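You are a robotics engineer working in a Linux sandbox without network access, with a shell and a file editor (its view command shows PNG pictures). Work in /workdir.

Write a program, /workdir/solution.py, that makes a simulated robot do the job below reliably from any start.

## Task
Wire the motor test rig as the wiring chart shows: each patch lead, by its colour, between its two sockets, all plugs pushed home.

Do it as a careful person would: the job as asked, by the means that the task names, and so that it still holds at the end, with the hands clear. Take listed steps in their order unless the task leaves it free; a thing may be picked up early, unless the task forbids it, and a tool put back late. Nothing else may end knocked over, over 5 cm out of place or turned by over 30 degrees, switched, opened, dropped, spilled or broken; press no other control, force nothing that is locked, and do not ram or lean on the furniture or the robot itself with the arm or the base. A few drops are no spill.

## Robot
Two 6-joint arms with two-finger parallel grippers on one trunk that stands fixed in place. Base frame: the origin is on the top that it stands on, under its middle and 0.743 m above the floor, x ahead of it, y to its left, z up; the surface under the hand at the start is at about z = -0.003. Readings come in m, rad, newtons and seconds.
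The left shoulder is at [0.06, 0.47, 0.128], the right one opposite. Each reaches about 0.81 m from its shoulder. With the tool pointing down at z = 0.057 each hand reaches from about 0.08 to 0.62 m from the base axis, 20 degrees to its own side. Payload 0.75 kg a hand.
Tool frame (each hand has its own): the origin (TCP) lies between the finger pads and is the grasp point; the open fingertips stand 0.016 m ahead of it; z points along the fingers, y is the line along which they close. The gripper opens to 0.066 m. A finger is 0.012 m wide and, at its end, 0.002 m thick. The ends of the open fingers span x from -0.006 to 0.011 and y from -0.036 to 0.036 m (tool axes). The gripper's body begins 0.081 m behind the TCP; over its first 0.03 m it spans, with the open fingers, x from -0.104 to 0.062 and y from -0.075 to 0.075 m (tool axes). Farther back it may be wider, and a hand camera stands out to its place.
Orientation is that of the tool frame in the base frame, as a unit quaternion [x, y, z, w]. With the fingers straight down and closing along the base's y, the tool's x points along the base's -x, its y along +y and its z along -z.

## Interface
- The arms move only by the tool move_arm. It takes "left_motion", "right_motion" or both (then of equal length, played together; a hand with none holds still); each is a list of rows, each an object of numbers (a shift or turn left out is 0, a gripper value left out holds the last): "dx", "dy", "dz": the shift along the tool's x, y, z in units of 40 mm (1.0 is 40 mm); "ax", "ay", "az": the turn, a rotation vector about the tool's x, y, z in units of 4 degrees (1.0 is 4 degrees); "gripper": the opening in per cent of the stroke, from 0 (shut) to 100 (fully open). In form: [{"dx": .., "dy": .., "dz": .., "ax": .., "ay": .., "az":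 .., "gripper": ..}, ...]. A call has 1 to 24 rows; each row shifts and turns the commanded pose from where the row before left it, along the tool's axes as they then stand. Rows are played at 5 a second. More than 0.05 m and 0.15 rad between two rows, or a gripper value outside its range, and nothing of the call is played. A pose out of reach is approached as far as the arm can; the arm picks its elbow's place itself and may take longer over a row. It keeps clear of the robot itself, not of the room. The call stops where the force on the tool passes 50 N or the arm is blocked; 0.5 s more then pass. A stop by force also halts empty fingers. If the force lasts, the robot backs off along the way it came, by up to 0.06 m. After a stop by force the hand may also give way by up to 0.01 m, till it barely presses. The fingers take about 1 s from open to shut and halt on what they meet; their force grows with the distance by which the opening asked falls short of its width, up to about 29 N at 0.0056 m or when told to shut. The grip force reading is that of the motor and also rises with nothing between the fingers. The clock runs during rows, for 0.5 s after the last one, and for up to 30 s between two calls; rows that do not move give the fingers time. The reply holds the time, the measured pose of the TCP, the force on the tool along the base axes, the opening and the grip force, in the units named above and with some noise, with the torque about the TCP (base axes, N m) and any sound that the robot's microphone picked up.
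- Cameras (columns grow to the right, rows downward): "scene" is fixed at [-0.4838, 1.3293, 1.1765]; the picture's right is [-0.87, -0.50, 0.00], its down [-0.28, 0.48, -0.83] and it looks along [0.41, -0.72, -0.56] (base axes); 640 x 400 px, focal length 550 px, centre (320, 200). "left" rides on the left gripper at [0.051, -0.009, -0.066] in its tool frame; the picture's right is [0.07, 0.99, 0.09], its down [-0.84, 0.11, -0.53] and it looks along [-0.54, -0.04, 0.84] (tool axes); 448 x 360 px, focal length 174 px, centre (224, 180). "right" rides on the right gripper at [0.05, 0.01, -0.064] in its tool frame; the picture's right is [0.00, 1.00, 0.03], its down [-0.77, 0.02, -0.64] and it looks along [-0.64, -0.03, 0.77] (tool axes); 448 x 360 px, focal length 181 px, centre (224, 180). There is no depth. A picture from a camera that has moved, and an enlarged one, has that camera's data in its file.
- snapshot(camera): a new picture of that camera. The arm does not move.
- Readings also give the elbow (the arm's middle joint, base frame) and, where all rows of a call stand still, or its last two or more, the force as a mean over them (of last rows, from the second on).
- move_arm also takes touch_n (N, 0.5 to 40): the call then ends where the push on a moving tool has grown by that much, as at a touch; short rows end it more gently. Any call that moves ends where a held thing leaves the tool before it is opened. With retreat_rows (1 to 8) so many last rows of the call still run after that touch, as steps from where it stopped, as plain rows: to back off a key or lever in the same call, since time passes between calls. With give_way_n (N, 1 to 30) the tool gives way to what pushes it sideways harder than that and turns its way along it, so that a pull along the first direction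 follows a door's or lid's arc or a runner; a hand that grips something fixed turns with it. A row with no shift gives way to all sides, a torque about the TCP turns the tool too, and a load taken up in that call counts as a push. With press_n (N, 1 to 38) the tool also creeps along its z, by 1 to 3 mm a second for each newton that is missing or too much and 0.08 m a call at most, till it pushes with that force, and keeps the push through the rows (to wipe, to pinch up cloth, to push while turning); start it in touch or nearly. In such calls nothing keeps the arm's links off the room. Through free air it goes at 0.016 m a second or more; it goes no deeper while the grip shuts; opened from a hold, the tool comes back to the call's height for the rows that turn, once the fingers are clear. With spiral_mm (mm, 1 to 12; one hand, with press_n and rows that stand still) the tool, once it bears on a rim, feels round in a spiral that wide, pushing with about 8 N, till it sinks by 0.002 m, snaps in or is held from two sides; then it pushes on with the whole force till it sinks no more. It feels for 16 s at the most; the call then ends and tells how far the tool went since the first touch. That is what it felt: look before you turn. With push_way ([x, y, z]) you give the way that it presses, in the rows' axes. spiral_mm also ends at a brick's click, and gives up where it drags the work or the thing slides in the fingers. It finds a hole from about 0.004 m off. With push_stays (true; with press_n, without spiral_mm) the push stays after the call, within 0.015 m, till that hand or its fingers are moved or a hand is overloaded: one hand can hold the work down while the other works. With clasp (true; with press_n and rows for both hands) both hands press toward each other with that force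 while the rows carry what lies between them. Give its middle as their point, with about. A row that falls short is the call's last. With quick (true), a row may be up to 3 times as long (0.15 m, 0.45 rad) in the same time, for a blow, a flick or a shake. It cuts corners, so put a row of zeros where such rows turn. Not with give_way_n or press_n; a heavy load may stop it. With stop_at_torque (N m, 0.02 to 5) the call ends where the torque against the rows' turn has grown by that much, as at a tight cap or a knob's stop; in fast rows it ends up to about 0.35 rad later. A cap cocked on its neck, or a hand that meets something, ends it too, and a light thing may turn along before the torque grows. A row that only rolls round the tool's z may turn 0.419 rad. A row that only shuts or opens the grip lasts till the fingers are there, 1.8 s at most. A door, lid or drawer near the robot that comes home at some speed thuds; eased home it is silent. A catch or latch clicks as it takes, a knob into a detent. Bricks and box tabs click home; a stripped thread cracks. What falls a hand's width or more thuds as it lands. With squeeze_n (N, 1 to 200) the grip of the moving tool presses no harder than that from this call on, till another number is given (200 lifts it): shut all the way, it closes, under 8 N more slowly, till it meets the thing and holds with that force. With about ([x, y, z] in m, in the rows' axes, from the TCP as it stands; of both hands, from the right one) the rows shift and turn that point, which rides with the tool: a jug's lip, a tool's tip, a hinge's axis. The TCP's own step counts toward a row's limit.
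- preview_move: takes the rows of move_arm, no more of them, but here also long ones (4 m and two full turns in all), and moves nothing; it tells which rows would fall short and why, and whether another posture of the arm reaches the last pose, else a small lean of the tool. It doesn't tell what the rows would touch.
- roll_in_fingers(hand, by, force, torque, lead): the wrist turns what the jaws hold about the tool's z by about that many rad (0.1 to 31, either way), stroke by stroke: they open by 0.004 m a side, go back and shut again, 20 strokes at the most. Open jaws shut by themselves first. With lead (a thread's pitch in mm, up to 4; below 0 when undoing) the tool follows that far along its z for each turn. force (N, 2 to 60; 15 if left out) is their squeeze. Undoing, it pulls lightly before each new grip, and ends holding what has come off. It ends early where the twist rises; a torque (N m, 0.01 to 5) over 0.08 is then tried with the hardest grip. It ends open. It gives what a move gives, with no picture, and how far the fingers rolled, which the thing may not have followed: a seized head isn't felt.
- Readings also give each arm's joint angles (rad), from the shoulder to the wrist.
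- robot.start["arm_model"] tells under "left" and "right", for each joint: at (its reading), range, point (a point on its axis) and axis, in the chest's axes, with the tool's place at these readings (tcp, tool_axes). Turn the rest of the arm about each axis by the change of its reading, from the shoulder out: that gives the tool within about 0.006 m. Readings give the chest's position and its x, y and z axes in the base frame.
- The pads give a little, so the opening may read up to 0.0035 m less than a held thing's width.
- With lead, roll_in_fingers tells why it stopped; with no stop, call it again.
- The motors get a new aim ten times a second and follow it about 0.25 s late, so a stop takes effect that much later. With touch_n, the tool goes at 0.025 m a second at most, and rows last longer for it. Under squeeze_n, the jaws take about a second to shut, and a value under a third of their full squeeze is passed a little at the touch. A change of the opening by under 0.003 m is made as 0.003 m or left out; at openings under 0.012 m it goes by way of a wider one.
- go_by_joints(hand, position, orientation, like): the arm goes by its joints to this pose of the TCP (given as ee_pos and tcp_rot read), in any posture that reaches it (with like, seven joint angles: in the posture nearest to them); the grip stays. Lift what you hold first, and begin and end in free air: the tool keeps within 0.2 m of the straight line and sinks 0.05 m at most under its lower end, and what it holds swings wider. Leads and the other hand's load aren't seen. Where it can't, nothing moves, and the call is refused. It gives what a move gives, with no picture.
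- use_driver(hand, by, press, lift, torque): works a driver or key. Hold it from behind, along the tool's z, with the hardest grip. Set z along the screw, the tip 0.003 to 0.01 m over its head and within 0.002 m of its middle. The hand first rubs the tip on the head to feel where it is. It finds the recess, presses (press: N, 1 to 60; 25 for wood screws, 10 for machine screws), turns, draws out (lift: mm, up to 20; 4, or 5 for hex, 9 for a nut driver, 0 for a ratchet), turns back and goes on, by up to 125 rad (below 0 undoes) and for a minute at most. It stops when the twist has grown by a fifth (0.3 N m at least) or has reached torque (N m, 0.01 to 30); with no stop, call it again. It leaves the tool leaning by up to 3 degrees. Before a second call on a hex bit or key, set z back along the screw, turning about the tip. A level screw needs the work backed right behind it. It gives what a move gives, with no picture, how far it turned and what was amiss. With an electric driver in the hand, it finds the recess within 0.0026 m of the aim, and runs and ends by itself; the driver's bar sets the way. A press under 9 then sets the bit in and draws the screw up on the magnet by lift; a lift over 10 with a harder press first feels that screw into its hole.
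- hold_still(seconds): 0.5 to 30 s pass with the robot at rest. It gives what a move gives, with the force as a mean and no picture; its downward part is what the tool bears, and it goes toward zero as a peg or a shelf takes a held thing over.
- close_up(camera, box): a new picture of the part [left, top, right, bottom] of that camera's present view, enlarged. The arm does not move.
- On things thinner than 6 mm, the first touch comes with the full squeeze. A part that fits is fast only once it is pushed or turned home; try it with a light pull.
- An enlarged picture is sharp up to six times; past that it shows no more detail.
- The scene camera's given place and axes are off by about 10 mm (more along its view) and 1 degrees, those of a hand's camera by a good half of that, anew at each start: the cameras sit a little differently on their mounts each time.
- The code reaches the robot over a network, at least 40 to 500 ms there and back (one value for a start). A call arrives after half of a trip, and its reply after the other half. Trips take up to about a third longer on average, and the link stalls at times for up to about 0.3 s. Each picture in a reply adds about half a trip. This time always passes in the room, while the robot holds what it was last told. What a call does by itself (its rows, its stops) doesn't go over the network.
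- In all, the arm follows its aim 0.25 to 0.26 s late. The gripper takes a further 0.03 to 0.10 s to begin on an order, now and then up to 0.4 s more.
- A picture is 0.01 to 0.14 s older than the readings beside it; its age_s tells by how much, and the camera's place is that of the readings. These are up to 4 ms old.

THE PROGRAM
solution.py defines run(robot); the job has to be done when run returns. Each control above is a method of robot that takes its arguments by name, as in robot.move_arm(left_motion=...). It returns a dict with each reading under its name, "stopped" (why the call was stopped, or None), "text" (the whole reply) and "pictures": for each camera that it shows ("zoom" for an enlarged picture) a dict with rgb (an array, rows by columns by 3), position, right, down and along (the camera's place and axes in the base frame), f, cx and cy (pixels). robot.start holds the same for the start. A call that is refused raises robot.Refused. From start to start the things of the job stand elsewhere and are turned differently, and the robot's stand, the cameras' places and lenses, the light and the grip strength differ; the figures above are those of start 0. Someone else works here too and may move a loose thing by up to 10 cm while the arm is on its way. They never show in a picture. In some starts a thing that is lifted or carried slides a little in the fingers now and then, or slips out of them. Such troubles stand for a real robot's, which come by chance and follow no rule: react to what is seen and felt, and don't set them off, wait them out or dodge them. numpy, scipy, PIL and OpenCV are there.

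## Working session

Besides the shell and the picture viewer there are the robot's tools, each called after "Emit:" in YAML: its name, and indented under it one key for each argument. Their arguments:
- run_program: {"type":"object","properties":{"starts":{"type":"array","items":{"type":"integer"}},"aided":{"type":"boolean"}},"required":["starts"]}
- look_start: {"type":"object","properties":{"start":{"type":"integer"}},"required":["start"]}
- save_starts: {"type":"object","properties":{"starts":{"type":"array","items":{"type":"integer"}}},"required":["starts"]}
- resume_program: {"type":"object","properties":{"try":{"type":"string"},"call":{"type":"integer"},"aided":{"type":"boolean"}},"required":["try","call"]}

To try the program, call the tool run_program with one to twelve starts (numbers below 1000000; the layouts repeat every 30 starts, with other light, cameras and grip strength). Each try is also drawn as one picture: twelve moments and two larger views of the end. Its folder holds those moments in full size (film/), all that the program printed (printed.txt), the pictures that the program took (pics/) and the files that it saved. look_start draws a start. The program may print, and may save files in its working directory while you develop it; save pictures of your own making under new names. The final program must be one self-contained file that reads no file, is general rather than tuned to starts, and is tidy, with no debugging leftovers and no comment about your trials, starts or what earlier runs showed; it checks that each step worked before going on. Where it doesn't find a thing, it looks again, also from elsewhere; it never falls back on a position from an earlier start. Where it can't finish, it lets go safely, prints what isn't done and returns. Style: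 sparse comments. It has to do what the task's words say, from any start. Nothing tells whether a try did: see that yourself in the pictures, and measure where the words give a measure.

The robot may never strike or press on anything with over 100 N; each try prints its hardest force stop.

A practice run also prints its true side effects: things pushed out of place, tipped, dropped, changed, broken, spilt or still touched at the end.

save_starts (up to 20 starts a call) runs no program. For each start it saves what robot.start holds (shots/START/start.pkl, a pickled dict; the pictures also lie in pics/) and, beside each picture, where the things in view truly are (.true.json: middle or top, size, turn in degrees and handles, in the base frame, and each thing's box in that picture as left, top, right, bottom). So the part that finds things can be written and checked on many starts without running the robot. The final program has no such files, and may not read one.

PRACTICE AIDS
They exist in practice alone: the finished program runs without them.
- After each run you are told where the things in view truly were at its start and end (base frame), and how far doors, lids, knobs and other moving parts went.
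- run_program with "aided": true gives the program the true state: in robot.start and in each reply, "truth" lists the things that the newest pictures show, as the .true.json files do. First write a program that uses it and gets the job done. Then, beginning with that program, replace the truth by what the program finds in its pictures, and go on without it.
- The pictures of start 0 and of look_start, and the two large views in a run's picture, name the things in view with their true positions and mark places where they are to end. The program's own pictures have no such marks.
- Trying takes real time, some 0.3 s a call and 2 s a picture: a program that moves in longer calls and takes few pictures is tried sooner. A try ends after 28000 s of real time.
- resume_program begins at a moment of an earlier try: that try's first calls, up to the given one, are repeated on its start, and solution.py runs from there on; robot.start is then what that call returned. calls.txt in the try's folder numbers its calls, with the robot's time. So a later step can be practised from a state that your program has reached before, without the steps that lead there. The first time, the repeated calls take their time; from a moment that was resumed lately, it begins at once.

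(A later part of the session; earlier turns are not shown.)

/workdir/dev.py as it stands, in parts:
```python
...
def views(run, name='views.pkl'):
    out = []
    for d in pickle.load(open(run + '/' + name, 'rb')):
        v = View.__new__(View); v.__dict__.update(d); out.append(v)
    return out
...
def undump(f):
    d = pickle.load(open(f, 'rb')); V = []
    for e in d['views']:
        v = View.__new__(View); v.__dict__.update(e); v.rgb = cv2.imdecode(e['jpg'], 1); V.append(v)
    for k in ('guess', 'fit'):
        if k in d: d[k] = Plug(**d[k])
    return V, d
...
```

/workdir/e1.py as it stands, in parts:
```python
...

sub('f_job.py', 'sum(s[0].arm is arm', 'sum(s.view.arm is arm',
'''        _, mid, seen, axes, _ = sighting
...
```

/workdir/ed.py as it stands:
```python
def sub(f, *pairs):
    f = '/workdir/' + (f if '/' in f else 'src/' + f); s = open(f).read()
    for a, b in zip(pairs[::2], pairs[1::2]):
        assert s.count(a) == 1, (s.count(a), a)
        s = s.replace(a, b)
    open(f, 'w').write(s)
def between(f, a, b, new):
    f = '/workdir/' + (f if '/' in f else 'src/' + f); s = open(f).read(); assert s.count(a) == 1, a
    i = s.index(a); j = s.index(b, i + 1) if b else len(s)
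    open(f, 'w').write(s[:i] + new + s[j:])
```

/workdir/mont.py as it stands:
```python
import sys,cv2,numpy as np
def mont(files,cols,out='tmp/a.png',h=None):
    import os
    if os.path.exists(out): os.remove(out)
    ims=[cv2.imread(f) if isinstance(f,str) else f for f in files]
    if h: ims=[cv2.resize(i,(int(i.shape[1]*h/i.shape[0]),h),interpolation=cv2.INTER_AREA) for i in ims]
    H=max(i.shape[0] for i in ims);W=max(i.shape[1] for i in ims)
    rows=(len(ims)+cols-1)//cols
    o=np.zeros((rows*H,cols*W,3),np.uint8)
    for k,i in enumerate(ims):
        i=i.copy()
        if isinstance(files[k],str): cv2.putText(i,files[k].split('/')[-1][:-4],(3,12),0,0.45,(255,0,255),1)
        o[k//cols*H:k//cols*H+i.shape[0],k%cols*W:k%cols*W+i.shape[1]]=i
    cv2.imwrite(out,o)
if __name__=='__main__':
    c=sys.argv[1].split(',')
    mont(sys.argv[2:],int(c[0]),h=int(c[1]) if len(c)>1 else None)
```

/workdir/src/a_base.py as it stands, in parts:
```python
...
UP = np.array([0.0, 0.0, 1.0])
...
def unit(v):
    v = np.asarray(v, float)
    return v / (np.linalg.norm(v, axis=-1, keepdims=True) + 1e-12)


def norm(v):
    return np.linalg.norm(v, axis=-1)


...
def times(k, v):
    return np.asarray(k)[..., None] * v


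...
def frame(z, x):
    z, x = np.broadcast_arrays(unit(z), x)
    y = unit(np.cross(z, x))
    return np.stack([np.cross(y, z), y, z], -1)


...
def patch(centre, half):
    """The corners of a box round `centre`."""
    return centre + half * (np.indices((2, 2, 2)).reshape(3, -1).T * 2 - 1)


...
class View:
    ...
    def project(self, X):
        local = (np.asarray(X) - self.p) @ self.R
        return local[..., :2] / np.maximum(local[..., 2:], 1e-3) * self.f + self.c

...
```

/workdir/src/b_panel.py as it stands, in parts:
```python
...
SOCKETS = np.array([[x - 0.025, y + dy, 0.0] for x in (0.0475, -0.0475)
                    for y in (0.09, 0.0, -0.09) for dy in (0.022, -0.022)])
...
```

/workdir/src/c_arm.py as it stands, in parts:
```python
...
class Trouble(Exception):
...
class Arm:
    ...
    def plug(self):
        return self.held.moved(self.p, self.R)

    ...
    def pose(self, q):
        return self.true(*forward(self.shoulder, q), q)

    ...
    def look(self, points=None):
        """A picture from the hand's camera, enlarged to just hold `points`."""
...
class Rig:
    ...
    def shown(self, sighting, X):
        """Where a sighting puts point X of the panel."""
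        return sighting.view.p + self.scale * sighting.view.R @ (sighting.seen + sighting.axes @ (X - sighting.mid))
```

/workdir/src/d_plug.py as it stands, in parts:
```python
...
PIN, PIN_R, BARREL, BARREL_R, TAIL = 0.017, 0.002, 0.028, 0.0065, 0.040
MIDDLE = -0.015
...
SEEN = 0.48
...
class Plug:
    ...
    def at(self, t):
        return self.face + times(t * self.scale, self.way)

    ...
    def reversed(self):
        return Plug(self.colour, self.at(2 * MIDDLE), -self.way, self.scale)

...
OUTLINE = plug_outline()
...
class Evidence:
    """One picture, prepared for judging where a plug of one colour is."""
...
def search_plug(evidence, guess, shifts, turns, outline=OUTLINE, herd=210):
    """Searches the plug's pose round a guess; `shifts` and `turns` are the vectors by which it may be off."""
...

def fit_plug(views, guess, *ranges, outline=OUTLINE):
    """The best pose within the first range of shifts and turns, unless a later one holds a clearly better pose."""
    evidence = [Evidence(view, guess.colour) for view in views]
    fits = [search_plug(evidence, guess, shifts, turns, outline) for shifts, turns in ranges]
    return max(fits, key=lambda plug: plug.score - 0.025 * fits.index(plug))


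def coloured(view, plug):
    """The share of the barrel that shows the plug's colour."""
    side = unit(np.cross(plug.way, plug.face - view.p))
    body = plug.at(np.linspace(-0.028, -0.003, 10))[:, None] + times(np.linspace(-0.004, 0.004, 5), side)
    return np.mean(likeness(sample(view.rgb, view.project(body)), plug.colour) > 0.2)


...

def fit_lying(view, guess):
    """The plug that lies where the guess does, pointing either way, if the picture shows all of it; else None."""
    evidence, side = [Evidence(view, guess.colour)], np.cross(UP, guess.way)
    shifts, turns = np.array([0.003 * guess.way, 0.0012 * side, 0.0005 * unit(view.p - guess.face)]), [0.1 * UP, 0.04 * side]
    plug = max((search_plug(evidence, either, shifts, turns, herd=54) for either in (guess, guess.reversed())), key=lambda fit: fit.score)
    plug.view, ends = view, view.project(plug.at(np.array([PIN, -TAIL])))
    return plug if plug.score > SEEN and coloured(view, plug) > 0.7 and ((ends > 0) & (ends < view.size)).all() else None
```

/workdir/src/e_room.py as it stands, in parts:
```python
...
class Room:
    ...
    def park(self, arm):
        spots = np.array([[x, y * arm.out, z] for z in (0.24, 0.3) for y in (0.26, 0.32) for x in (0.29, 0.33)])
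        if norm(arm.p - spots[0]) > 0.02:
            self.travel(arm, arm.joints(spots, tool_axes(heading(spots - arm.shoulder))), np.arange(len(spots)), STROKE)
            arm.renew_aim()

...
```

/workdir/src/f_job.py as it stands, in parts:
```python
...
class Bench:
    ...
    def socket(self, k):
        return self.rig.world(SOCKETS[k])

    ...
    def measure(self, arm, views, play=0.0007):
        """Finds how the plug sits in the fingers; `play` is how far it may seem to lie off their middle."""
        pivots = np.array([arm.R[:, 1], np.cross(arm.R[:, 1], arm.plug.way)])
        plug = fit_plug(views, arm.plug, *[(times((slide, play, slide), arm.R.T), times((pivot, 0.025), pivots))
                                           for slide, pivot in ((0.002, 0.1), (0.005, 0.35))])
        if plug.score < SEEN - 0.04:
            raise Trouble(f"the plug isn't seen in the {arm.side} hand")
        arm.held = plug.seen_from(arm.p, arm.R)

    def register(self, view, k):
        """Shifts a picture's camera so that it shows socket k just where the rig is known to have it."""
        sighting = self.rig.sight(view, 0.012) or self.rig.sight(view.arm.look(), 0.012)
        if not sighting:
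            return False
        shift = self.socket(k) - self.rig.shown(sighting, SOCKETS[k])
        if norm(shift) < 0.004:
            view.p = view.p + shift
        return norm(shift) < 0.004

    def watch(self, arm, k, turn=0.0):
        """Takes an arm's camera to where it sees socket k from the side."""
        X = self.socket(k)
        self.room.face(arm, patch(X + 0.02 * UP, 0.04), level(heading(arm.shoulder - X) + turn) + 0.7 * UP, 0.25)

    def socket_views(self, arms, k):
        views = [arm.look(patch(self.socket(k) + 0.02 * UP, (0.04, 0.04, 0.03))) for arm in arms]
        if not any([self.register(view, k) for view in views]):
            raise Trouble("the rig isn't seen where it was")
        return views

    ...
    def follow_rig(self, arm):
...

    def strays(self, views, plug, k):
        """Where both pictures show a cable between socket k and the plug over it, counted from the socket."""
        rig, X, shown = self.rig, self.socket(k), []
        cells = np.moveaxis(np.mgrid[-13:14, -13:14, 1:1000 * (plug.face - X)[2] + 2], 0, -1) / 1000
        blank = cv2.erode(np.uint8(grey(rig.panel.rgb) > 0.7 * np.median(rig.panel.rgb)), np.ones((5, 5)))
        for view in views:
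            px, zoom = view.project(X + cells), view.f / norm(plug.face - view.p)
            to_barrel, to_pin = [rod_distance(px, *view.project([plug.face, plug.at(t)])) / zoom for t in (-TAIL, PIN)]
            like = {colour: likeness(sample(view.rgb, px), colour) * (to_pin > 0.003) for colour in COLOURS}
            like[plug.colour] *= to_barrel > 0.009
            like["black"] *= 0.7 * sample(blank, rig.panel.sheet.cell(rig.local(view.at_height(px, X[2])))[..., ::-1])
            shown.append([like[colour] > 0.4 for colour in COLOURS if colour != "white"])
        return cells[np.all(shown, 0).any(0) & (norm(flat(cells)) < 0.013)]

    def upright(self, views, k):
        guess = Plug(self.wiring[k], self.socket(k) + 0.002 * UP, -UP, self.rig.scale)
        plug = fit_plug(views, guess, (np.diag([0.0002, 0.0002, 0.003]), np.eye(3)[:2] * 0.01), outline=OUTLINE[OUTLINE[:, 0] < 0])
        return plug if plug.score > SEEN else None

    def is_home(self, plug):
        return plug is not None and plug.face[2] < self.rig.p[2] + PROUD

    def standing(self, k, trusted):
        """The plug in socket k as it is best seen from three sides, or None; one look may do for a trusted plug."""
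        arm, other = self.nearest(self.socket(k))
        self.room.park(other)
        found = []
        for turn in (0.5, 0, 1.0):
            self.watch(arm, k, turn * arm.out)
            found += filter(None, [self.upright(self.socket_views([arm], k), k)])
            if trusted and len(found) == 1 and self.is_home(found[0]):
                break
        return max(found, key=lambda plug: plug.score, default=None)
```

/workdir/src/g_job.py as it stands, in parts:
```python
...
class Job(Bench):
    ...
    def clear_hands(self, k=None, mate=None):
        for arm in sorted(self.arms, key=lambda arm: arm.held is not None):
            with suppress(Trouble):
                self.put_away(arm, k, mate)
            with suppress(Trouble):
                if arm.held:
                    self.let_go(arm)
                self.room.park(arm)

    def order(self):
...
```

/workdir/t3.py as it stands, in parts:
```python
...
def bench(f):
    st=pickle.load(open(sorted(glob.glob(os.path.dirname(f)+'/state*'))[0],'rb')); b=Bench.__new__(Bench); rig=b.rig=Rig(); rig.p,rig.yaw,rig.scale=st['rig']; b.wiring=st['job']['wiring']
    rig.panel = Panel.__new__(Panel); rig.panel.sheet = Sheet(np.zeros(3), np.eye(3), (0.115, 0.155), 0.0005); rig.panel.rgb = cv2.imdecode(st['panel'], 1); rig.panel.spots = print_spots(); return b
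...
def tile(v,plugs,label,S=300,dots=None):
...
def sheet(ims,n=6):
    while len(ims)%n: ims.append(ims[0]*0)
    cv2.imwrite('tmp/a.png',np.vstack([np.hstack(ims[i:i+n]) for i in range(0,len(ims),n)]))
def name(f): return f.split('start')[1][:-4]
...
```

```bash
cd /workdir && cat fake.py t3.py t4.py ed.py py; ls; df -h . | tail -1
```

```text
"""Kinematic stand-in: checks the planning on a layout without the simulator."""
from dev import *
import dev
G=vars(dev)
class Fake:
    Refused=RuntimeError
    def __init__(s,n):
        s.start=FakeRobot(n%20).start; s.r=dict(s.start); s.arms={k:Arm(s,k) for k in ('left','right')}; s.aim={k:a.raw for k,a in s.arms.items()}; s.t=0; s.n=0; s.worst=1; s.job=None
    def put(s,k):
        a=s.arms[k]; q=inverse(a.shoulder,*s.aim[k]); L=a.load(q); q=q+SAG*L; st=STICK+LOADED_STICK*abs(L); a.q=np.clip(a.q,q-st,q+st)
        s.r[k+'_joint angles']=np.insert(a.q*a.signs,2,0); s.r[k+'_ee_pos']=forward(a.shoulder,a.q)[0]
    def rep(s): s.n+=1; return dict(s.r,stopped=None,text='snap',time_s=s.t)
    def go_by_joints(s,hand,position,orientation,like): s.aim[hand]=np.array(position),Rotation.from_quat(orientation).as_matrix(); s.put(hand); return s.rep()
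    def move_arm(s,**kw):
        for k in s.arms:
            for r in kw.get(k+'_motion',[]):
                p,R=s.aim[k]; s.aim[k]=p+R@[r['dx'],r['dy'],r['dz']]*.04,R@rot(rad(4*np.array([r['ax'],r['ay'],r['az']]))); s.t+=.2; s.put(k)
                if 'gripper' in r: s.r[k+'_width']=max(r['gripper']*STROKE/100,s.width)
        s.t+=.8; return s.rep()
    def snapshot(s,camera): return dict(pictures=s.start['pictures'])
    def close_up(s,camera,box): return dict(pictures=dict(zoom=s.start['pictures'][camera]))
def trial(n,verbose=False):
    rb=Fake(n); job=Job(rb); rig=job.rig; rng=np.random.default_rng(n); U=rng.uniform
    rig.scale=s=U(.93,1.09); rig.p=np.array([U(.255,.39),U(-.14,0),.045*s+U(-.01,.005)]); rig.yaw=rad(U(-12,12)); rb.width=.012*s
    job.wiring='yellow green red yellow blue black green white red black white blue'.split()
    job.room.chart=(rig.world((U(.2,.28),U(.03,.13),.07)),rot_z(rig.yaw/2)@CHART_LEAN,1.0)
    W=[]
    def lying(c,X,a): w=level(np.float64(a)); return Plug(c,flat(X)+UP*(rig.table+BARREL_R*s)+.0115*w,w,s,.6)
    def ok(p): return job.room.distance(p.at(np.linspace(-TAIL,PIN,8))+UP*.01).min()>.0065
    for c,x0,x1,y0,y1 in (('white',.3,.51,.11,.25),('blue',.18,.42,.13,.25),('yellow',.03,.33,-.04,.24),('green',.35,.5,-.37,-.19),('red',.23,.46,-.33,-.2),('black',.02,.31,-.3,-.12)):
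        while sum(p.colour==c for p in W)<2:
            p=lying(c,np.array([U(x0,x1),U(y0,y1),0]),-np.sign(y1)*np.pi/2+rng.normal(0,.55))
            if ok(p): W.append(p)
    job.loose=list(W); count=dict(pick=0)
    def plugs_in(view,colour,centre):
        out=[p for p in W if p.colour==colour and np.abs(p.face-centre).max()<.09]
        for p in out: p.view=view
        return out
    job.plugs_in=plugs_in; job.register=lambda v,k:True; job.follow_rig=lambda:0
    G['fit_plug']=lambda views,g,*a,**k:Plug(g.colour,g.face-(UP*.002*(U()<.85) if k else 0),g.way,g.scale,.7); job.strays=lambda *a:rng.normal(0,.004,(40*(U()<.15),3))
    def wrap_(name,post=None,pre=None):
        f=getattr(job,name)
        def g(*a):
            pre and pre(*a); r=f(*a); post and post(*a); return r
        setattr(job,name,g)
    def picked(arm,plug,g): W.remove(plug); count['pick']+=1; verbose and print(' pick',arm.side,world(plug),np.degrees(g[1]).round(),g[2])
    def trailed(arm,spot):
        while True:
            p=lying(arm.held.colour,spot+rng.normal(0,.025,3),U(-4,4))
            if ok(p): return W.append(p)
    wrap_('pick',picked); wrap_('trail',trailed); wrap_('take_hold',pre=lambda arm,plug,along:setattr(rb,'width',plug.width(along)-.001))
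    wrap_('let_go',pre=lambda arm,rise=0:not rise and arm.held and not job.room.other(arm).held and W.append(lying(arm.held.colour,arm.plug.at(-.0115),heading(arm.plug.way))))
    wrap_('clear_hands',pre=lambda *a:a and print('    in',a,[f.name for f in traceback.extract_tb(sys.exc_info()[2]) if f.name!='g'][2:]))
    t=time.time(); [job.room.park(a) for a in job.arms]; job.wire()
    print('trial',n,'rig',rig.p,'home',len(job.home),count,'sim %.0f calls %d cpu %.0f'%(rb.t,rb.n,time.time()-t),flush=True)
if __name__=='__main__':
    for n in eval(sys.argv[1]): trial(n,len(sys.argv)>2)
import os; os.environ['OMP_NUM_THREADS']='1'
from dev import *
from multiprocessing import Pool
cv2.setNumThreads(1)
def bench(f):
    st=pickle.load(open(sorted(glob.glob(os.path.dirname(f)+'/state*'))[0],'rb')); b=Bench.__new__(Bench); rig=b.rig=Rig(); rig.p,rig.yaw,rig.scale=st['rig']; b.wiring=st['job']['wiring']
    rig.panel = Panel.__new__(Panel); rig.panel.sheet = Sheet(np.zeros(3), np.eye(3), (0.115, 0.155), 0.0005); rig.panel.rgb = cv2.imdecode(st['panel'], 1); rig.panel.spots = print_spots(); return b
def refit(f):
    V,d=undump(f); g=d['guess']; kind=f.rsplit('_',1)[1][:-4]
    if 'ranges' in d: return fit_plug(V,g,*d['ranges'],**d['kw'])
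    if kind=='pick': return fit_plug(V,g,*[(np.diag([0.0015, 0.0015, z]), [0.04 * UP, t * np.cross(UP, g.way)]) for z,t in ((0.0007,0.02),(0.003,0.15))])
    if kind=='standing': return fit_plug(V,g,(np.diag([0.0002, 0.0002, 0.003]), np.eye(3)[:2] * 0.01), outline=OUTLINE[OUTLINE[:, 0] < 0])
    R,play=(min(V[0].hands,key=lambda h:h[2])[1],0.002) if kind=='over' else (d['R'],0.0007)
    pivots = np.array([R[:, 1], np.cross(R[:, 1], g.way)])
    return fit_plug(V, g, *[(times((slide, play, slide), R.T), times((pivot, 0.025), pivots)) for slide, pivot in ((0.002, 0.1), (0.005, 0.35))])
def gap(a,b): return 1000*max(norm(a.at(t)-b.at(t)) for t in (PIN,-0.02))
def tile(v,plugs,label,S=300,dots=None):
    px=np.vstack([v.project(p.surroundings(0.007 if dots is None else 0.012)) for p in plugs]); c=(px.min(0)+px.max(0))/2; h=min(np.ptp(px,axis=0).max()/2,230); k=S/2/h
    im=cv2.warpAffine(v.rgb[...,::-1],np.array([[k,0,S/2-k*c[0]],[0,k,S/2-k*c[1]]]),(S,S),flags=cv2.INTER_CUBIC)
    def put(X,col,r=4):
        for x in v.project(X): cv2.circle(im,tuple(int(a) for a in np.clip(((x-c)*k+S/2)*4,-9999,9999)),r,col,-1,shift=2)
    for plug,col in zip(plugs,[(255,0,255),(255,255,0),(0,255,0)]):
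        sight = unit(plug.face - v.p); side = unit(np.cross(plug.way, sight)); rim = np.cross(plug.way, side); rim *= np.sign(rim @ np.cross(sight, side))
        put(plug.face + plug.scale * OUTLINE[:, :3] @ np.stack([plug.way, side, rim]),col)
    if dots is not None and len(dots): put(dots[::5],(0,255,255),1)
    cv2.putText(im,label,(2,12),0,0.45,(0,255,255)); return im
def sheet(ims,n=6):
    while len(ims)%n: ims.append(ims[0]*0)
    cv2.imwrite('tmp/a.png',np.vstack([np.hstack(ims[i:i+n]) for i in range(0,len(ims),n)]))
def name(f): return f.split('start')[1][:-4]
if __name__=='__main__':
    FILES=sorted(f for f in glob.glob('runs/%s*/v*.pkl'%sys.argv[1]) if 'survey' not in f)
    with Pool(2) as P: R=P.map(refit,FILES)
    pickle.dump({f:D(p) for f,p in zip(FILES,R)},open('tmp/R.pkl','wb'))
from t3 import *
# t4.py run kind S ncols start:from-to[:step] ...
run, kind, S, n = sys.argv[1], sys.argv[2], int(sys.argv[3]), int(sys.argv[4]); ims = []
for a in sys.argv[5:]:
    s, r, *st = a.split(':'); lo, hi = (list(map(int, r.split('-'))) * 2)[:2]
    fs = [f for f in sorted(glob.glob(f'runs/{run}_start{s}/v*.pkl')) if lo <= int(f.split('/v')[1][:4]) <= hi and any(k in f.split('/v')[1] for k in kind.split(','))]
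    for f in fs[::int(st[0]) if st else 1]:
        V, d = undump(f)
        for v in V: ims.append(tile(v, [d['fit']] + ([d['guess']] if os.environ.get('G') else []), name(f) + ' %.2f' % d['fit'].score, S, np.zeros((0, 3))))
sheet(ims, n)
def sub(f, *pairs):
    f = '/workdir/' + (f if '/' in f else 'src/' + f); s = open(f).read()
    for a, b in zip(pairs[::2], pairs[1::2]):
        assert s.count(a) == 1, (s.count(a), a)
        s = s.replace(a, b)
    open(f, 'w').write(s)
def between(f, a, b, new):
    f = '/workdir/' + (f if '/' in f else 'src/' + f); s = open(f).read(); assert s.count(a) == 1, a
    i = s.index(a); j = s.index(b, i + 1) if b else len(s)
    open(f, 'w').write(s[:i] + new + s[j:])
#!/bin/sh
PYTHONPATH=/workdir:$PYTHONPATH exec python3 "$@"
build.sh
dev.py
e1.py
ed.py
exp
fake.py
last.sh
log.sh
mkres.py
mont.py
old
pics
pics.sh
plot.py
py
runs
shots
solution.py
src
start0
sum.sh
t1.py
t2.py
t3.py
t4.py
t5.py
t6.py
t7.py
t8.py
t9.py
tmp
/dev/vda        252G  3.6G   78G   5% /
```

```bash
cd /workdir && cat dev.py && G=1 ./py t4.py 032 pick 240 8 4:428-444 5:742-764 7:160-177 7:373-379 7:868-874 3:920 2:137 17:479-482 6:283-288 10:264-269
```

```text
import json, glob, pickle, sys, os, time
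for _f in sorted(glob.glob('/workdir/src/*.py')): exec(open(_f).read())
from mont import mont
np.set_printoptions(precision=4, suppress=True, linewidth=180)
def load(path):
    path = path.rsplit('.', 1)[0] if path.endswith(('.png', '.json')) else path
    d = json.load(open(path + '.json')); d['rgb'] = cv2.imread(path + '.png')[..., ::-1]
    return View(d)
class FakeRobot:
    Refused = RuntimeError
    def __init__(self, s): self.start = pickle.load(open(f'/workdir/shots/{s}/start.pkl', 'rb'))
def cal_arms(run):
    import re
    rb = FakeRobot(int(re.search(r'start(\d+)', run).group(1))); arms = [Arm(rb, 'left'), Arm(rb, 'right')]
    C = eval([l for l in open(run + '/printed.txt') if l.startswith('CAL=')][0][4:])
    for a, e in zip(arms, C['e']): a.errors = np.array(e)
    rig = Rig(); rig.p = np.array(C['p']); rig.yaw = C['yaw']; rig.scale = C['s']
    return arms, rig
def cal_load(path, a):
    v = load(path); R = v.R @ a.mount[1].T; p = v.p - R @ a.mount[0]; q = inverse(a.shoulder, p, R)
    v.arm, v.raw = a, (q, v.p, v.R); v.hand = (*a.true(p, R, q), 0.012); v.p, v.R = a.camera(*v.raw)
    return v
def views(run, name='views.pkl'):
    out = []
    for d in pickle.load(open(run + '/' + name, 'rb')):
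        v = View.__new__(View); v.__dict__.update(d); out.append(v)
    return out
RUNS=sorted(glob.glob('/workdir/runs/02[67]*'))
def rig_of(r):
    C = eval([l for l in open(r + '/printed.txt') if l.startswith('CAL=')][0][4:]); rig = Rig(); rig.p = np.array(C['p']); rig.yaw = C['yaw']; rig.scale = C['s']; return rig
def undump(f):
    d = pickle.load(open(f, 'rb')); V = []
    for e in d['views']:
        v = View.__new__(View); v.__dict__.update(e); v.rgb = cv2.imdecode(e['jpg'], 1); V.append(v)
    for k in ('guess', 'fit'):
        if k in d: d[k] = Plug(**d[k])
    return V, d
exec(open('/workdir/exp/common.py').read())
```

View /workdir/tmp/a.png

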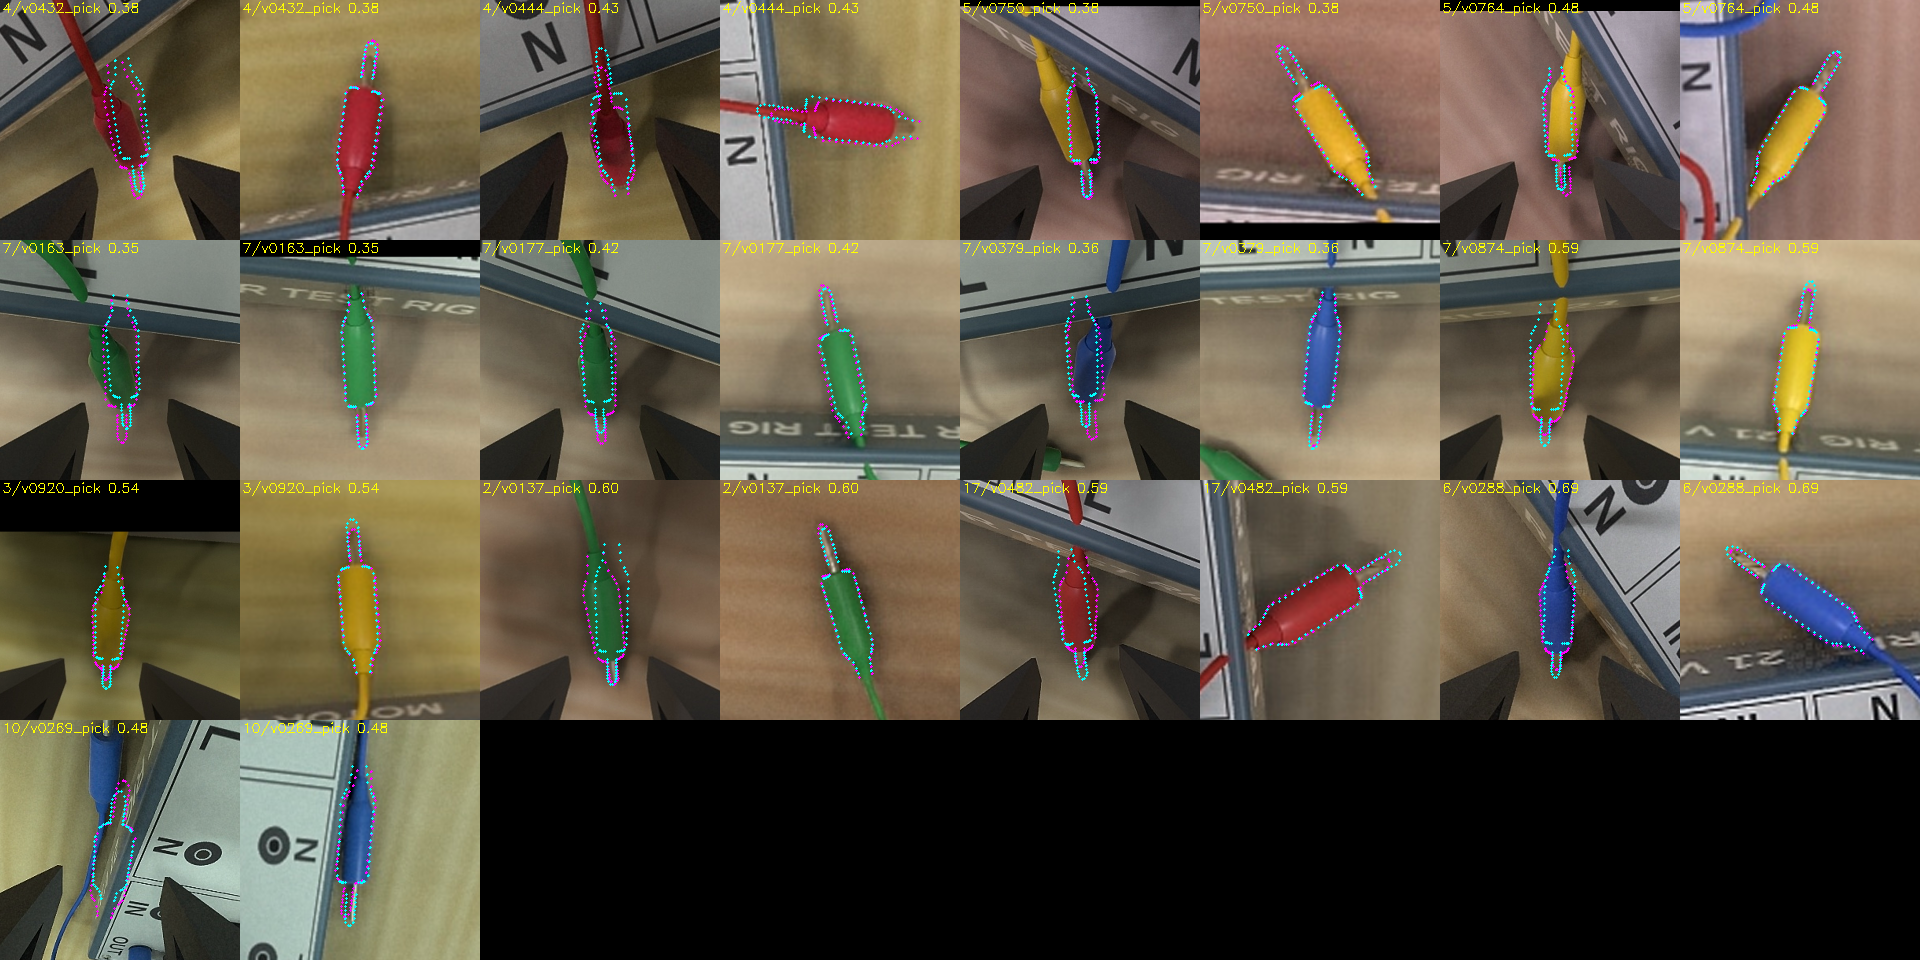

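```bash
cd /workdir && cat > t10.py <<'E'
from t3 import *
def fit_slanted(views, plug):
    evidence, sight = [Evidence(view, plug.colour) for view in views], unit(plug.at(MIDDLE) - views[-1].p)
    side, fits = unit(np.cross(plug.way, sight)), []
    for either in (plug, plug.reversed()):
        for nearer, tilt in ((0, 0), (0.012, 0.5), (0.024, 1.3), (0.045, 0), (0.04,0.8), (-0.045, 0),(-0.025,0.8)):
            way = unit(either.way + tilt * sight)
            guess = Plug(plug.colour, plug.at(MIDDLE) - nearer * sight - MIDDLE * plug.scale * way, way, plug.scale)
            fits.append(search_plug(evidence, guess, np.array([0.007 * sight, 0.001 * side, 0.002 * plug.way]), [0.25 * side, 0.04 * np.cross(way, side)], herd=90))
    best = max(fits, key=lambda p: p.score)
    fine = search_plug(evidence, best, np.eye(3) * 0.0015, 0.06 * frame(best.way, side).T[:2])
    return fine, [round(p.score, 2) for p in fits]
def one(f):
    V, d = undump(f); t = time.time(); p, s = fit_slanted(V, d['guess']); b = bench(f)
    print(name(f), '%.2f -> %.2f' % (d['fit'].score, p.score), 'tilt %.0f' % np.degrees(np.arcsin(-p.way[2])), 'tip z %.1f' % (1000 * (p.at(PIN)[2] - b.rig.table)), np.array(s), '%.1fs' % (time.time() - t))
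    return [tile(v, [p], name(f) + ' %.2f' % p.score, 240, np.zeros((0, 3))) for v in V]
fs = ['runs/032_start%s/v%04d_pick.pkl' % (a, b) for a, b in ((4,432),(4,444),(5,750),(5,764),(7,163),(7,177),(7,379),(7,874),(3,920),(2,137),(17,482),(6,288),(10,269))]
with Pool(2) as P: R = P.map(one, fs)
sheet(sum(R, []), 8)
E
./py t10.py
```

```text
5/v0750_pick 0.38 -> 0.74 tilt 38 tip z 2.0 [0.7  0.74 0.74 0.45 0.72 0.35 0.66 0.46 0.39 0.41 0.45 0.41 0.3  0.33] 2.6s
5/v0764_pick 0.48 -> 0.75 tilt 40 tip z 1.0 [0.72 0.75 0.75 0.45 0.73 0.52 0.68 0.54 0.42 0.43 0.42 0.43 0.33 0.37] 2.5s
7/v0379_pick 0.36 -> 0.61 tilt 37 tip z 1.1 [0.57 0.61 0.61 0.36 0.59 0.33 0.36 0.34 0.34 0.32 0.42 0.32 0.23 0.3 ] 2.4s
7/v0874_pick 0.59 -> 0.66 tilt 38 tip z 2.4 [0.63 0.66 0.66 0.54 0.64 0.37 0.43 0.46 0.46 0.43 0.53 0.4  0.3  0.4 ] 2.7s
17/v0482_pick 0.59 -> 0.68 tilt 38 tip z 2.2 [0.65 0.68 0.68 0.42 0.66 0.31 0.61 0.41 0.41 0.38 0.35 0.38 0.31 0.37] 2.5s
6/v0288_pick 0.69 -> 0.76 tilt 36 tip z 1.7 [0.73 0.76 0.75 0.53 0.73 0.43 0.69 0.49 0.49 0.47 0.57 0.49 0.34 0.44] 2.6s
4/v0432_pick 0.38 -> 0.66 tilt 41 tip z 1.0 [0.58 0.65 0.65 0.34 0.63 0.31 0.35 0.38 0.34 0.34 0.46 0.34 0.24 0.29] 2.5s
4/v0444_pick 0.43 -> 0.67 tilt 40 tip z 1.9 [0.51 0.42 0.42 0.51 0.4  0.33 0.41 0.64 0.67 0.66 0.61 0.65 0.51 0.6 ] 2.4s
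7/v0163_pick 0.35 -> 0.59 tilt 39 tip z 2.0 [0.55 0.59 0.59 0.32 0.57 0.32 0.36 0.31 0.31 0.3  0.39 0.29 0.26 0.26] 2.2s
7/v0177_pick 0.42 -> 0.57 tilt 39 tip z 2.1 [0.54 0.57 0.56 0.37 0.55 0.31 0.31 0.36 0.36 0.37 0.4  0.35 0.3  0.33] 2.6s
3/v0920_pick 0.54 -> 0.61 tilt 39 tip z 2.2 [0.58 0.61 0.61 0.41 0.59 0.3  0.54 0.41 0.41 0.38 0.48 0.37 0.29 0.34] 2.6s
2/v0137_pick 0.60 -> 0.61 tilt 21 tip z 2.1 [0.6  0.61 0.57 0.3  0.32 0.34 0.39 0.42 0.4  0.32 0.38 0.27 0.26 0.25] 2.7s
10/v0269_pick 0.48 -> 0.72 tilt 4 tip z 2.7 [0.47 0.47 0.45 0.39 0.42 0.72 0.68 0.43 0.42 0.4  0.35 0.45 0.53 0.46] 2.6s
```

View /workdir/tmp/a.png

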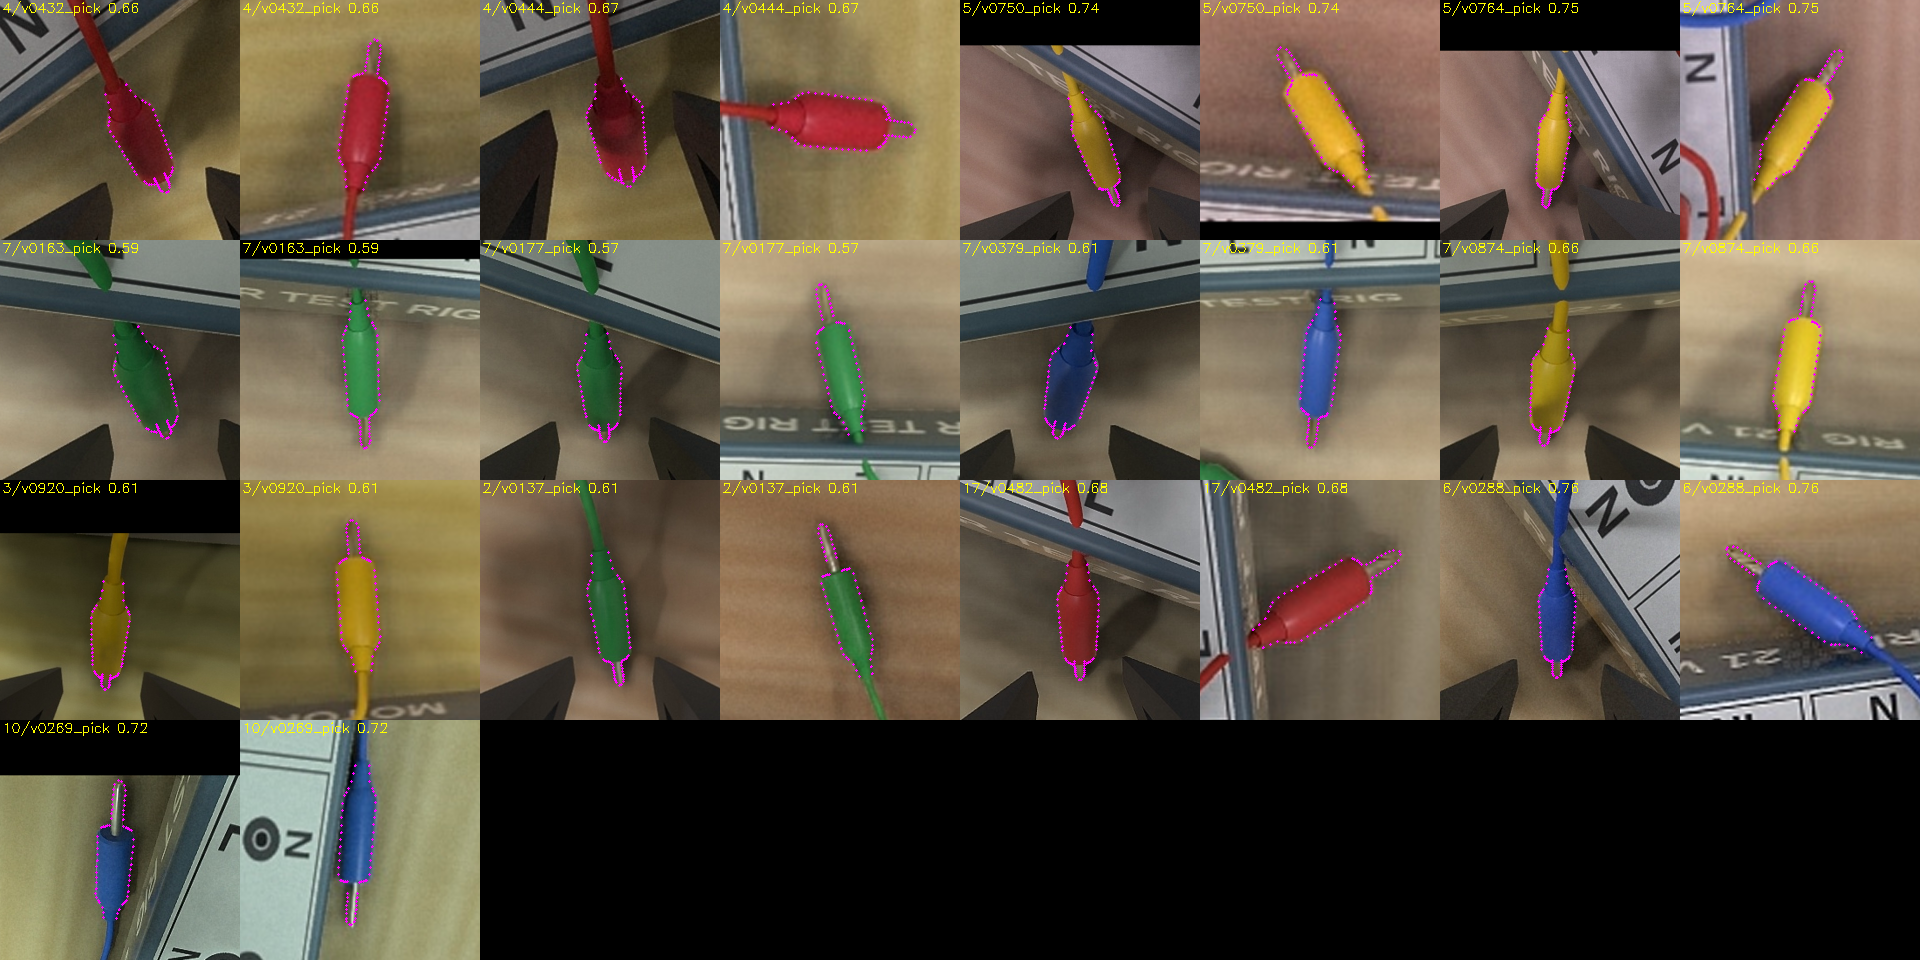

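```bash
cd /workdir && grep -h -A7 REPLUG runs/032_start*/printed.txt | cut -c1-140 | grep -E 'REPLUG|pushed|heard|shut' | head -60; grep -h -o "heard.*" runs/03[0-2]*/printed.txt | sed 's/[0-9.]\+/N/g' | sort | uniq -c | sort -rn | head
```

```text
[366 677s] REPLUG 11
[370 684s]   shut right 0.0102 27.9
[374 692s]  pushed False [-0.5 -1.9  8.5]
[383 704s]    ! None ['heard: thud']
[1032 1791s] REPLUG 7
[1039 1804s]   shut right 0.0118 26.1
[1042 1808s]    ! None ['heard: pop']
[1043 1812s]  pushed False [-1.4 -1.7 26.8]
[1316 2268s] REPLUG 7
[1321 2278s]   shut right 0.0122 26.5
[1324 2284s]  pushed False [ 0.7  1.  10.8]
[1325 2284s]    ! None ['heard: pop']
[498 1006s] REPLUG 8
[502 1016s]   shut right 0.0117 33.1
[508 1031s]  pushed False [-1.5 -1.8  5.7]
[511 1033s]    ! stopped in row 7 (right hand): the held thing left the tool; the commanded pose is now the measured one ['heard: thud, thud
[923 1536s] REPLUG 7
[930 1548s]   shut left 0.012 33.3
[934 1555s]    ! None ['heard: pop']
[935 1559s]  pushed False [ 0.1  2.9 31.2]
[1105 1824s] REPLUG 7
[1111 1834s]   shut left 0.0128 32.8
[1115 1842s]  pushed False [ 0.4 -2.3  9.1]
[1116 1842s]    ! None ['heard: pop']
[1473 2451s] REPLUG 7
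[1479 2462s]   shut left 0.012 32.8
[1483 2469s]    ! None ['heard: pop']
[1484 2472s]  pushed False [ 0.3  2.8 34.3]
[715 1326s] REPLUG 9
[722 1341s]   shut right 0.0115 21.2
[731 1364s]  pushed False [-0.5  0.6  4.3]
[736 1368s]    ! None ['heard: pop']
[451 840s] REPLUG 8
[455 849s]   shut right 0.012 33.2
[462 866s]  pushed False [-0.5 -3.6 10.2]
[465 867s]    ! None ['heard: pop']
[572 961s] REPLUG 9
[576 970s]   shut right 0.0107 33.5
[579 975s]    ! None ['heard: pop']
[580 978s]  pushed False [-1.7 -1.  26.3]
[772 1300s] REPLUG 3
[778 1310s]   shut right 0.0105 32.8
[781 1315s]    ! None ['heard: pop']
[782 1319s]  pushed False [-0.3  0.5 16.2]
[309 581s] REPLUG 11
[314 590s]   shut right 0.0106 30.9
[320 603s]  pushed False [-3.  -0.9  4.1]
[325 611s]    ! stopped in row 5 (right hand): the held thing left the tool; the commanded pose is now the measured one ['heard: thud']
[184 404s] REPLUG 6
[191 416s]   shut left 0.0119 33.0
[199 436s]  pushed False [-0.7  1.5  7.2]
[204 440s]    ! None ['heard: pop']
[432 832s] REPLUG 11
[440 849s]   shut right 0.0111 33.4
[445 860s]    ! None ['heard: pop']
[445 861s]  pushed False [ 0.1  0.4 12.3]
[945 1768s] REPLUG 3
[949 1777s]   shut right 0.0 23.6
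[987 1848s] REPLUG 3
[999 1869s]   shut right 0.0119 33.6
    157 heard: snap']
     14 heard: pop']
      4 heard: thud']
      1 heard: thud, thud']
```

```bash
cd /workdir && cat > e2.py <<'E'
from ed import *
between('d_plug.py', 'def fit_lying', None, '''def search_slanted(evidence, plug, nearer, tilt, play):
    """Searches round a pose that looks much the same in the last picture, but is nearer and has its tail raised."""
    sight = unit(plug.at(MIDDLE) - evidence[-1].view.p)
    way, side = unit(plug.way + tilt * sight), unit(np.cross(plug.way, sight))
    guess = Plug(plug.colour, plug.at(MIDDLE) - nearer * sight - MIDDLE * plug.scale * way, way, plug.scale)
    return search_plug(evidence, guess, np.array([play * sight, 0.001 * side, 0.0025 * plug.way]), [0.25 * side, 0.06 * np.cross(way, side)], herd=80)


def fit_lying(view, guess):
    """The plug that lies where the guess does, pointing either way, if the picture shows all of it; else None."""
    evidence, side, both = [Evidence(view, guess.colour)], np.cross(UP, guess.way), (guess, guess.reversed())
    shifts, turns = np.array([0.003 * guess.way, 0.0012 * side, 0.0005 * unit(view.p - guess.face)]), [0.1 * UP, 0.04 * side]
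    plug = best_fit([search_plug(evidence, either, shifts, turns, herd=54) for either in both])
    if 0.38 < plug.score < 0.68:
        plug = best_fit([plug] + [search_slanted(evidence, either, 0.016, 0.8, 0.002) for either in both], 0.04)
    plug.view, ends = view, view.project(plug.at(np.array([PIN, -TAIL])))
    return plug if plug.score > SEEN and coloured(view, plug) > 0.7 and ((ends > 0) & (ends < view.size)).all() else None


def fit_loose(view, plug):
    """A loose plug's pose from a second picture as well; it may prove to lie on another level, aslant or the other way round."""
    evidence = [Evidence(either, plug.colour) for either in (view, plug.view)]
    other = best_fit([search_slanted(evidence, either, nearer, tilt, 0.007) for either in (plug, plug.reversed())
                      for nearer, tilt in ((0.012, 0.6), (-0.012, -0.6), (0.045, 0.3), (-0.04, 0.3))])
    return best_fit([search_plug(evidence, guess, np.diag([0.0015, 0.0015, rise]), times((0.04, tilt), frame(guess.way, UP).T[:2]))
                     for guess, rise, tilt in ((plug, 0.0007, 0.02), (other, 0.002, 0.1))], 0.025)
''')
sub('d_plug.py', '''def fit_plug(views, guess, *ranges, outline=OUTLINE):
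    """The best pose within the first range of shifts and turns, unless a later one holds a clearly better pose."""
    evidence = [Evidence(view, guess.colour) for view in views]
    fits = [search_plug(evidence, guess, shifts, turns, outline) for shifts, turns in ranges]
    return max(fits, key=lambda plug: plug.score - 0.025 * fits.index(plug))
''', '''def best_fit(fits, margin=0.0):
    """The first of these, unless another is better by the margin."""
    return max(fits, key=lambda plug: plug.score + margin * (plug is fits[0]), default=None)


def fit_plug(views, guess, *ranges, outline=OUTLINE):
    evidence = [Evidence(view, guess.colour) for view in views]
    return best_fit([search_plug(evidence, guess, shifts, turns, outline) for shifts, turns in ranges], 0.025)
''')

sub('f_job.py', '''        if plug.score < SEEN - 0.04:
''', '''        as_before = max(norm(plug.at(t) - arm.plug.at(t)) for t in (PIN, -BARREL)) < 0.003
        if plug.score < SEEN - (0.12 if as_before else 0.04):
''')
between('f_job.py', '    def register', '    def watch', '''    def offset(self, view, k):
        """The shift of a picture's camera that makes it show socket k just where the rig is known to have it."""
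        sighting = self.rig.sight(view, 0.012) or self.rig.sight(view.arm.look(), 0.012)
        return self.socket(k) - self.rig.shown(sighting, SOCKETS[k]) if sighting else np.full(3, np.inf)

''')
sub('f_job.py', '''        if not any([self.register(view, k) for view in views]):
            raise Trouble("the rig isn't seen where it was")
''', '''        shifts = [self.offset(view, k) for view in views]
        least = min(shifts, key=norm)
        if norm(least) > 0.005:
            raise Trouble("the rig isn't seen where it was")
        for view, shift in zip(views, shifts):
            view.p = view.p + (shift if norm(shift - least) < 0.004 else least)
''', '''    def strays(''', '''    def rig_moved(self, arm, k):
        """Checks on the rig from where the arm is, and looks for it if socket k isn't in its place."""
        if norm(self.offset(arm.look(patch(self.socket(k), (0.07, 0.07, 0))), k)) < 0.003:
            return False
        was, other = self.socket(k), self.room.other(arm)
        self.follow_rig(other if arm.held else arm)
        self.room.park(other)
        return norm(self.socket(k) - was) > 0.001 or not arm.held

    def strays(''')
between('f_job.py', '''            self.watch(arm, k, turn * arm.out)''', None, '''            with suppress(Trouble):
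                self.watch(arm, k, turn * arm.out)
                found += filter(None, [self.upright(self.socket_views([arm], k), k)])
            if trusted and len(found) == 1 and self.is_home(found[0]):
                break
        return best_fit(found)
''')
E
./py e2.py; cat runs/032*/printed.txt | grep ' reg ' | grep -v FAIL | sed 's/.*reg \(left\|right\) *\[//; s/\]//' | python3 -c "
import sys,numpy as np
a=np.array([l.split() for l in sys.stdin],float); n=np.linalg.norm(a,axis=1); print(len(n), np.histogram(n,[1,1.5,2,2.5,3,3.5,4])[0])"; cat runs/032*/printed.txt | grep -c 'reg.*FAIL'; cat runs/032*/printed.txt | grep -cE 'held enter|upright'
```

```text
229 [70 49 37 59 12  1]
85
811
```

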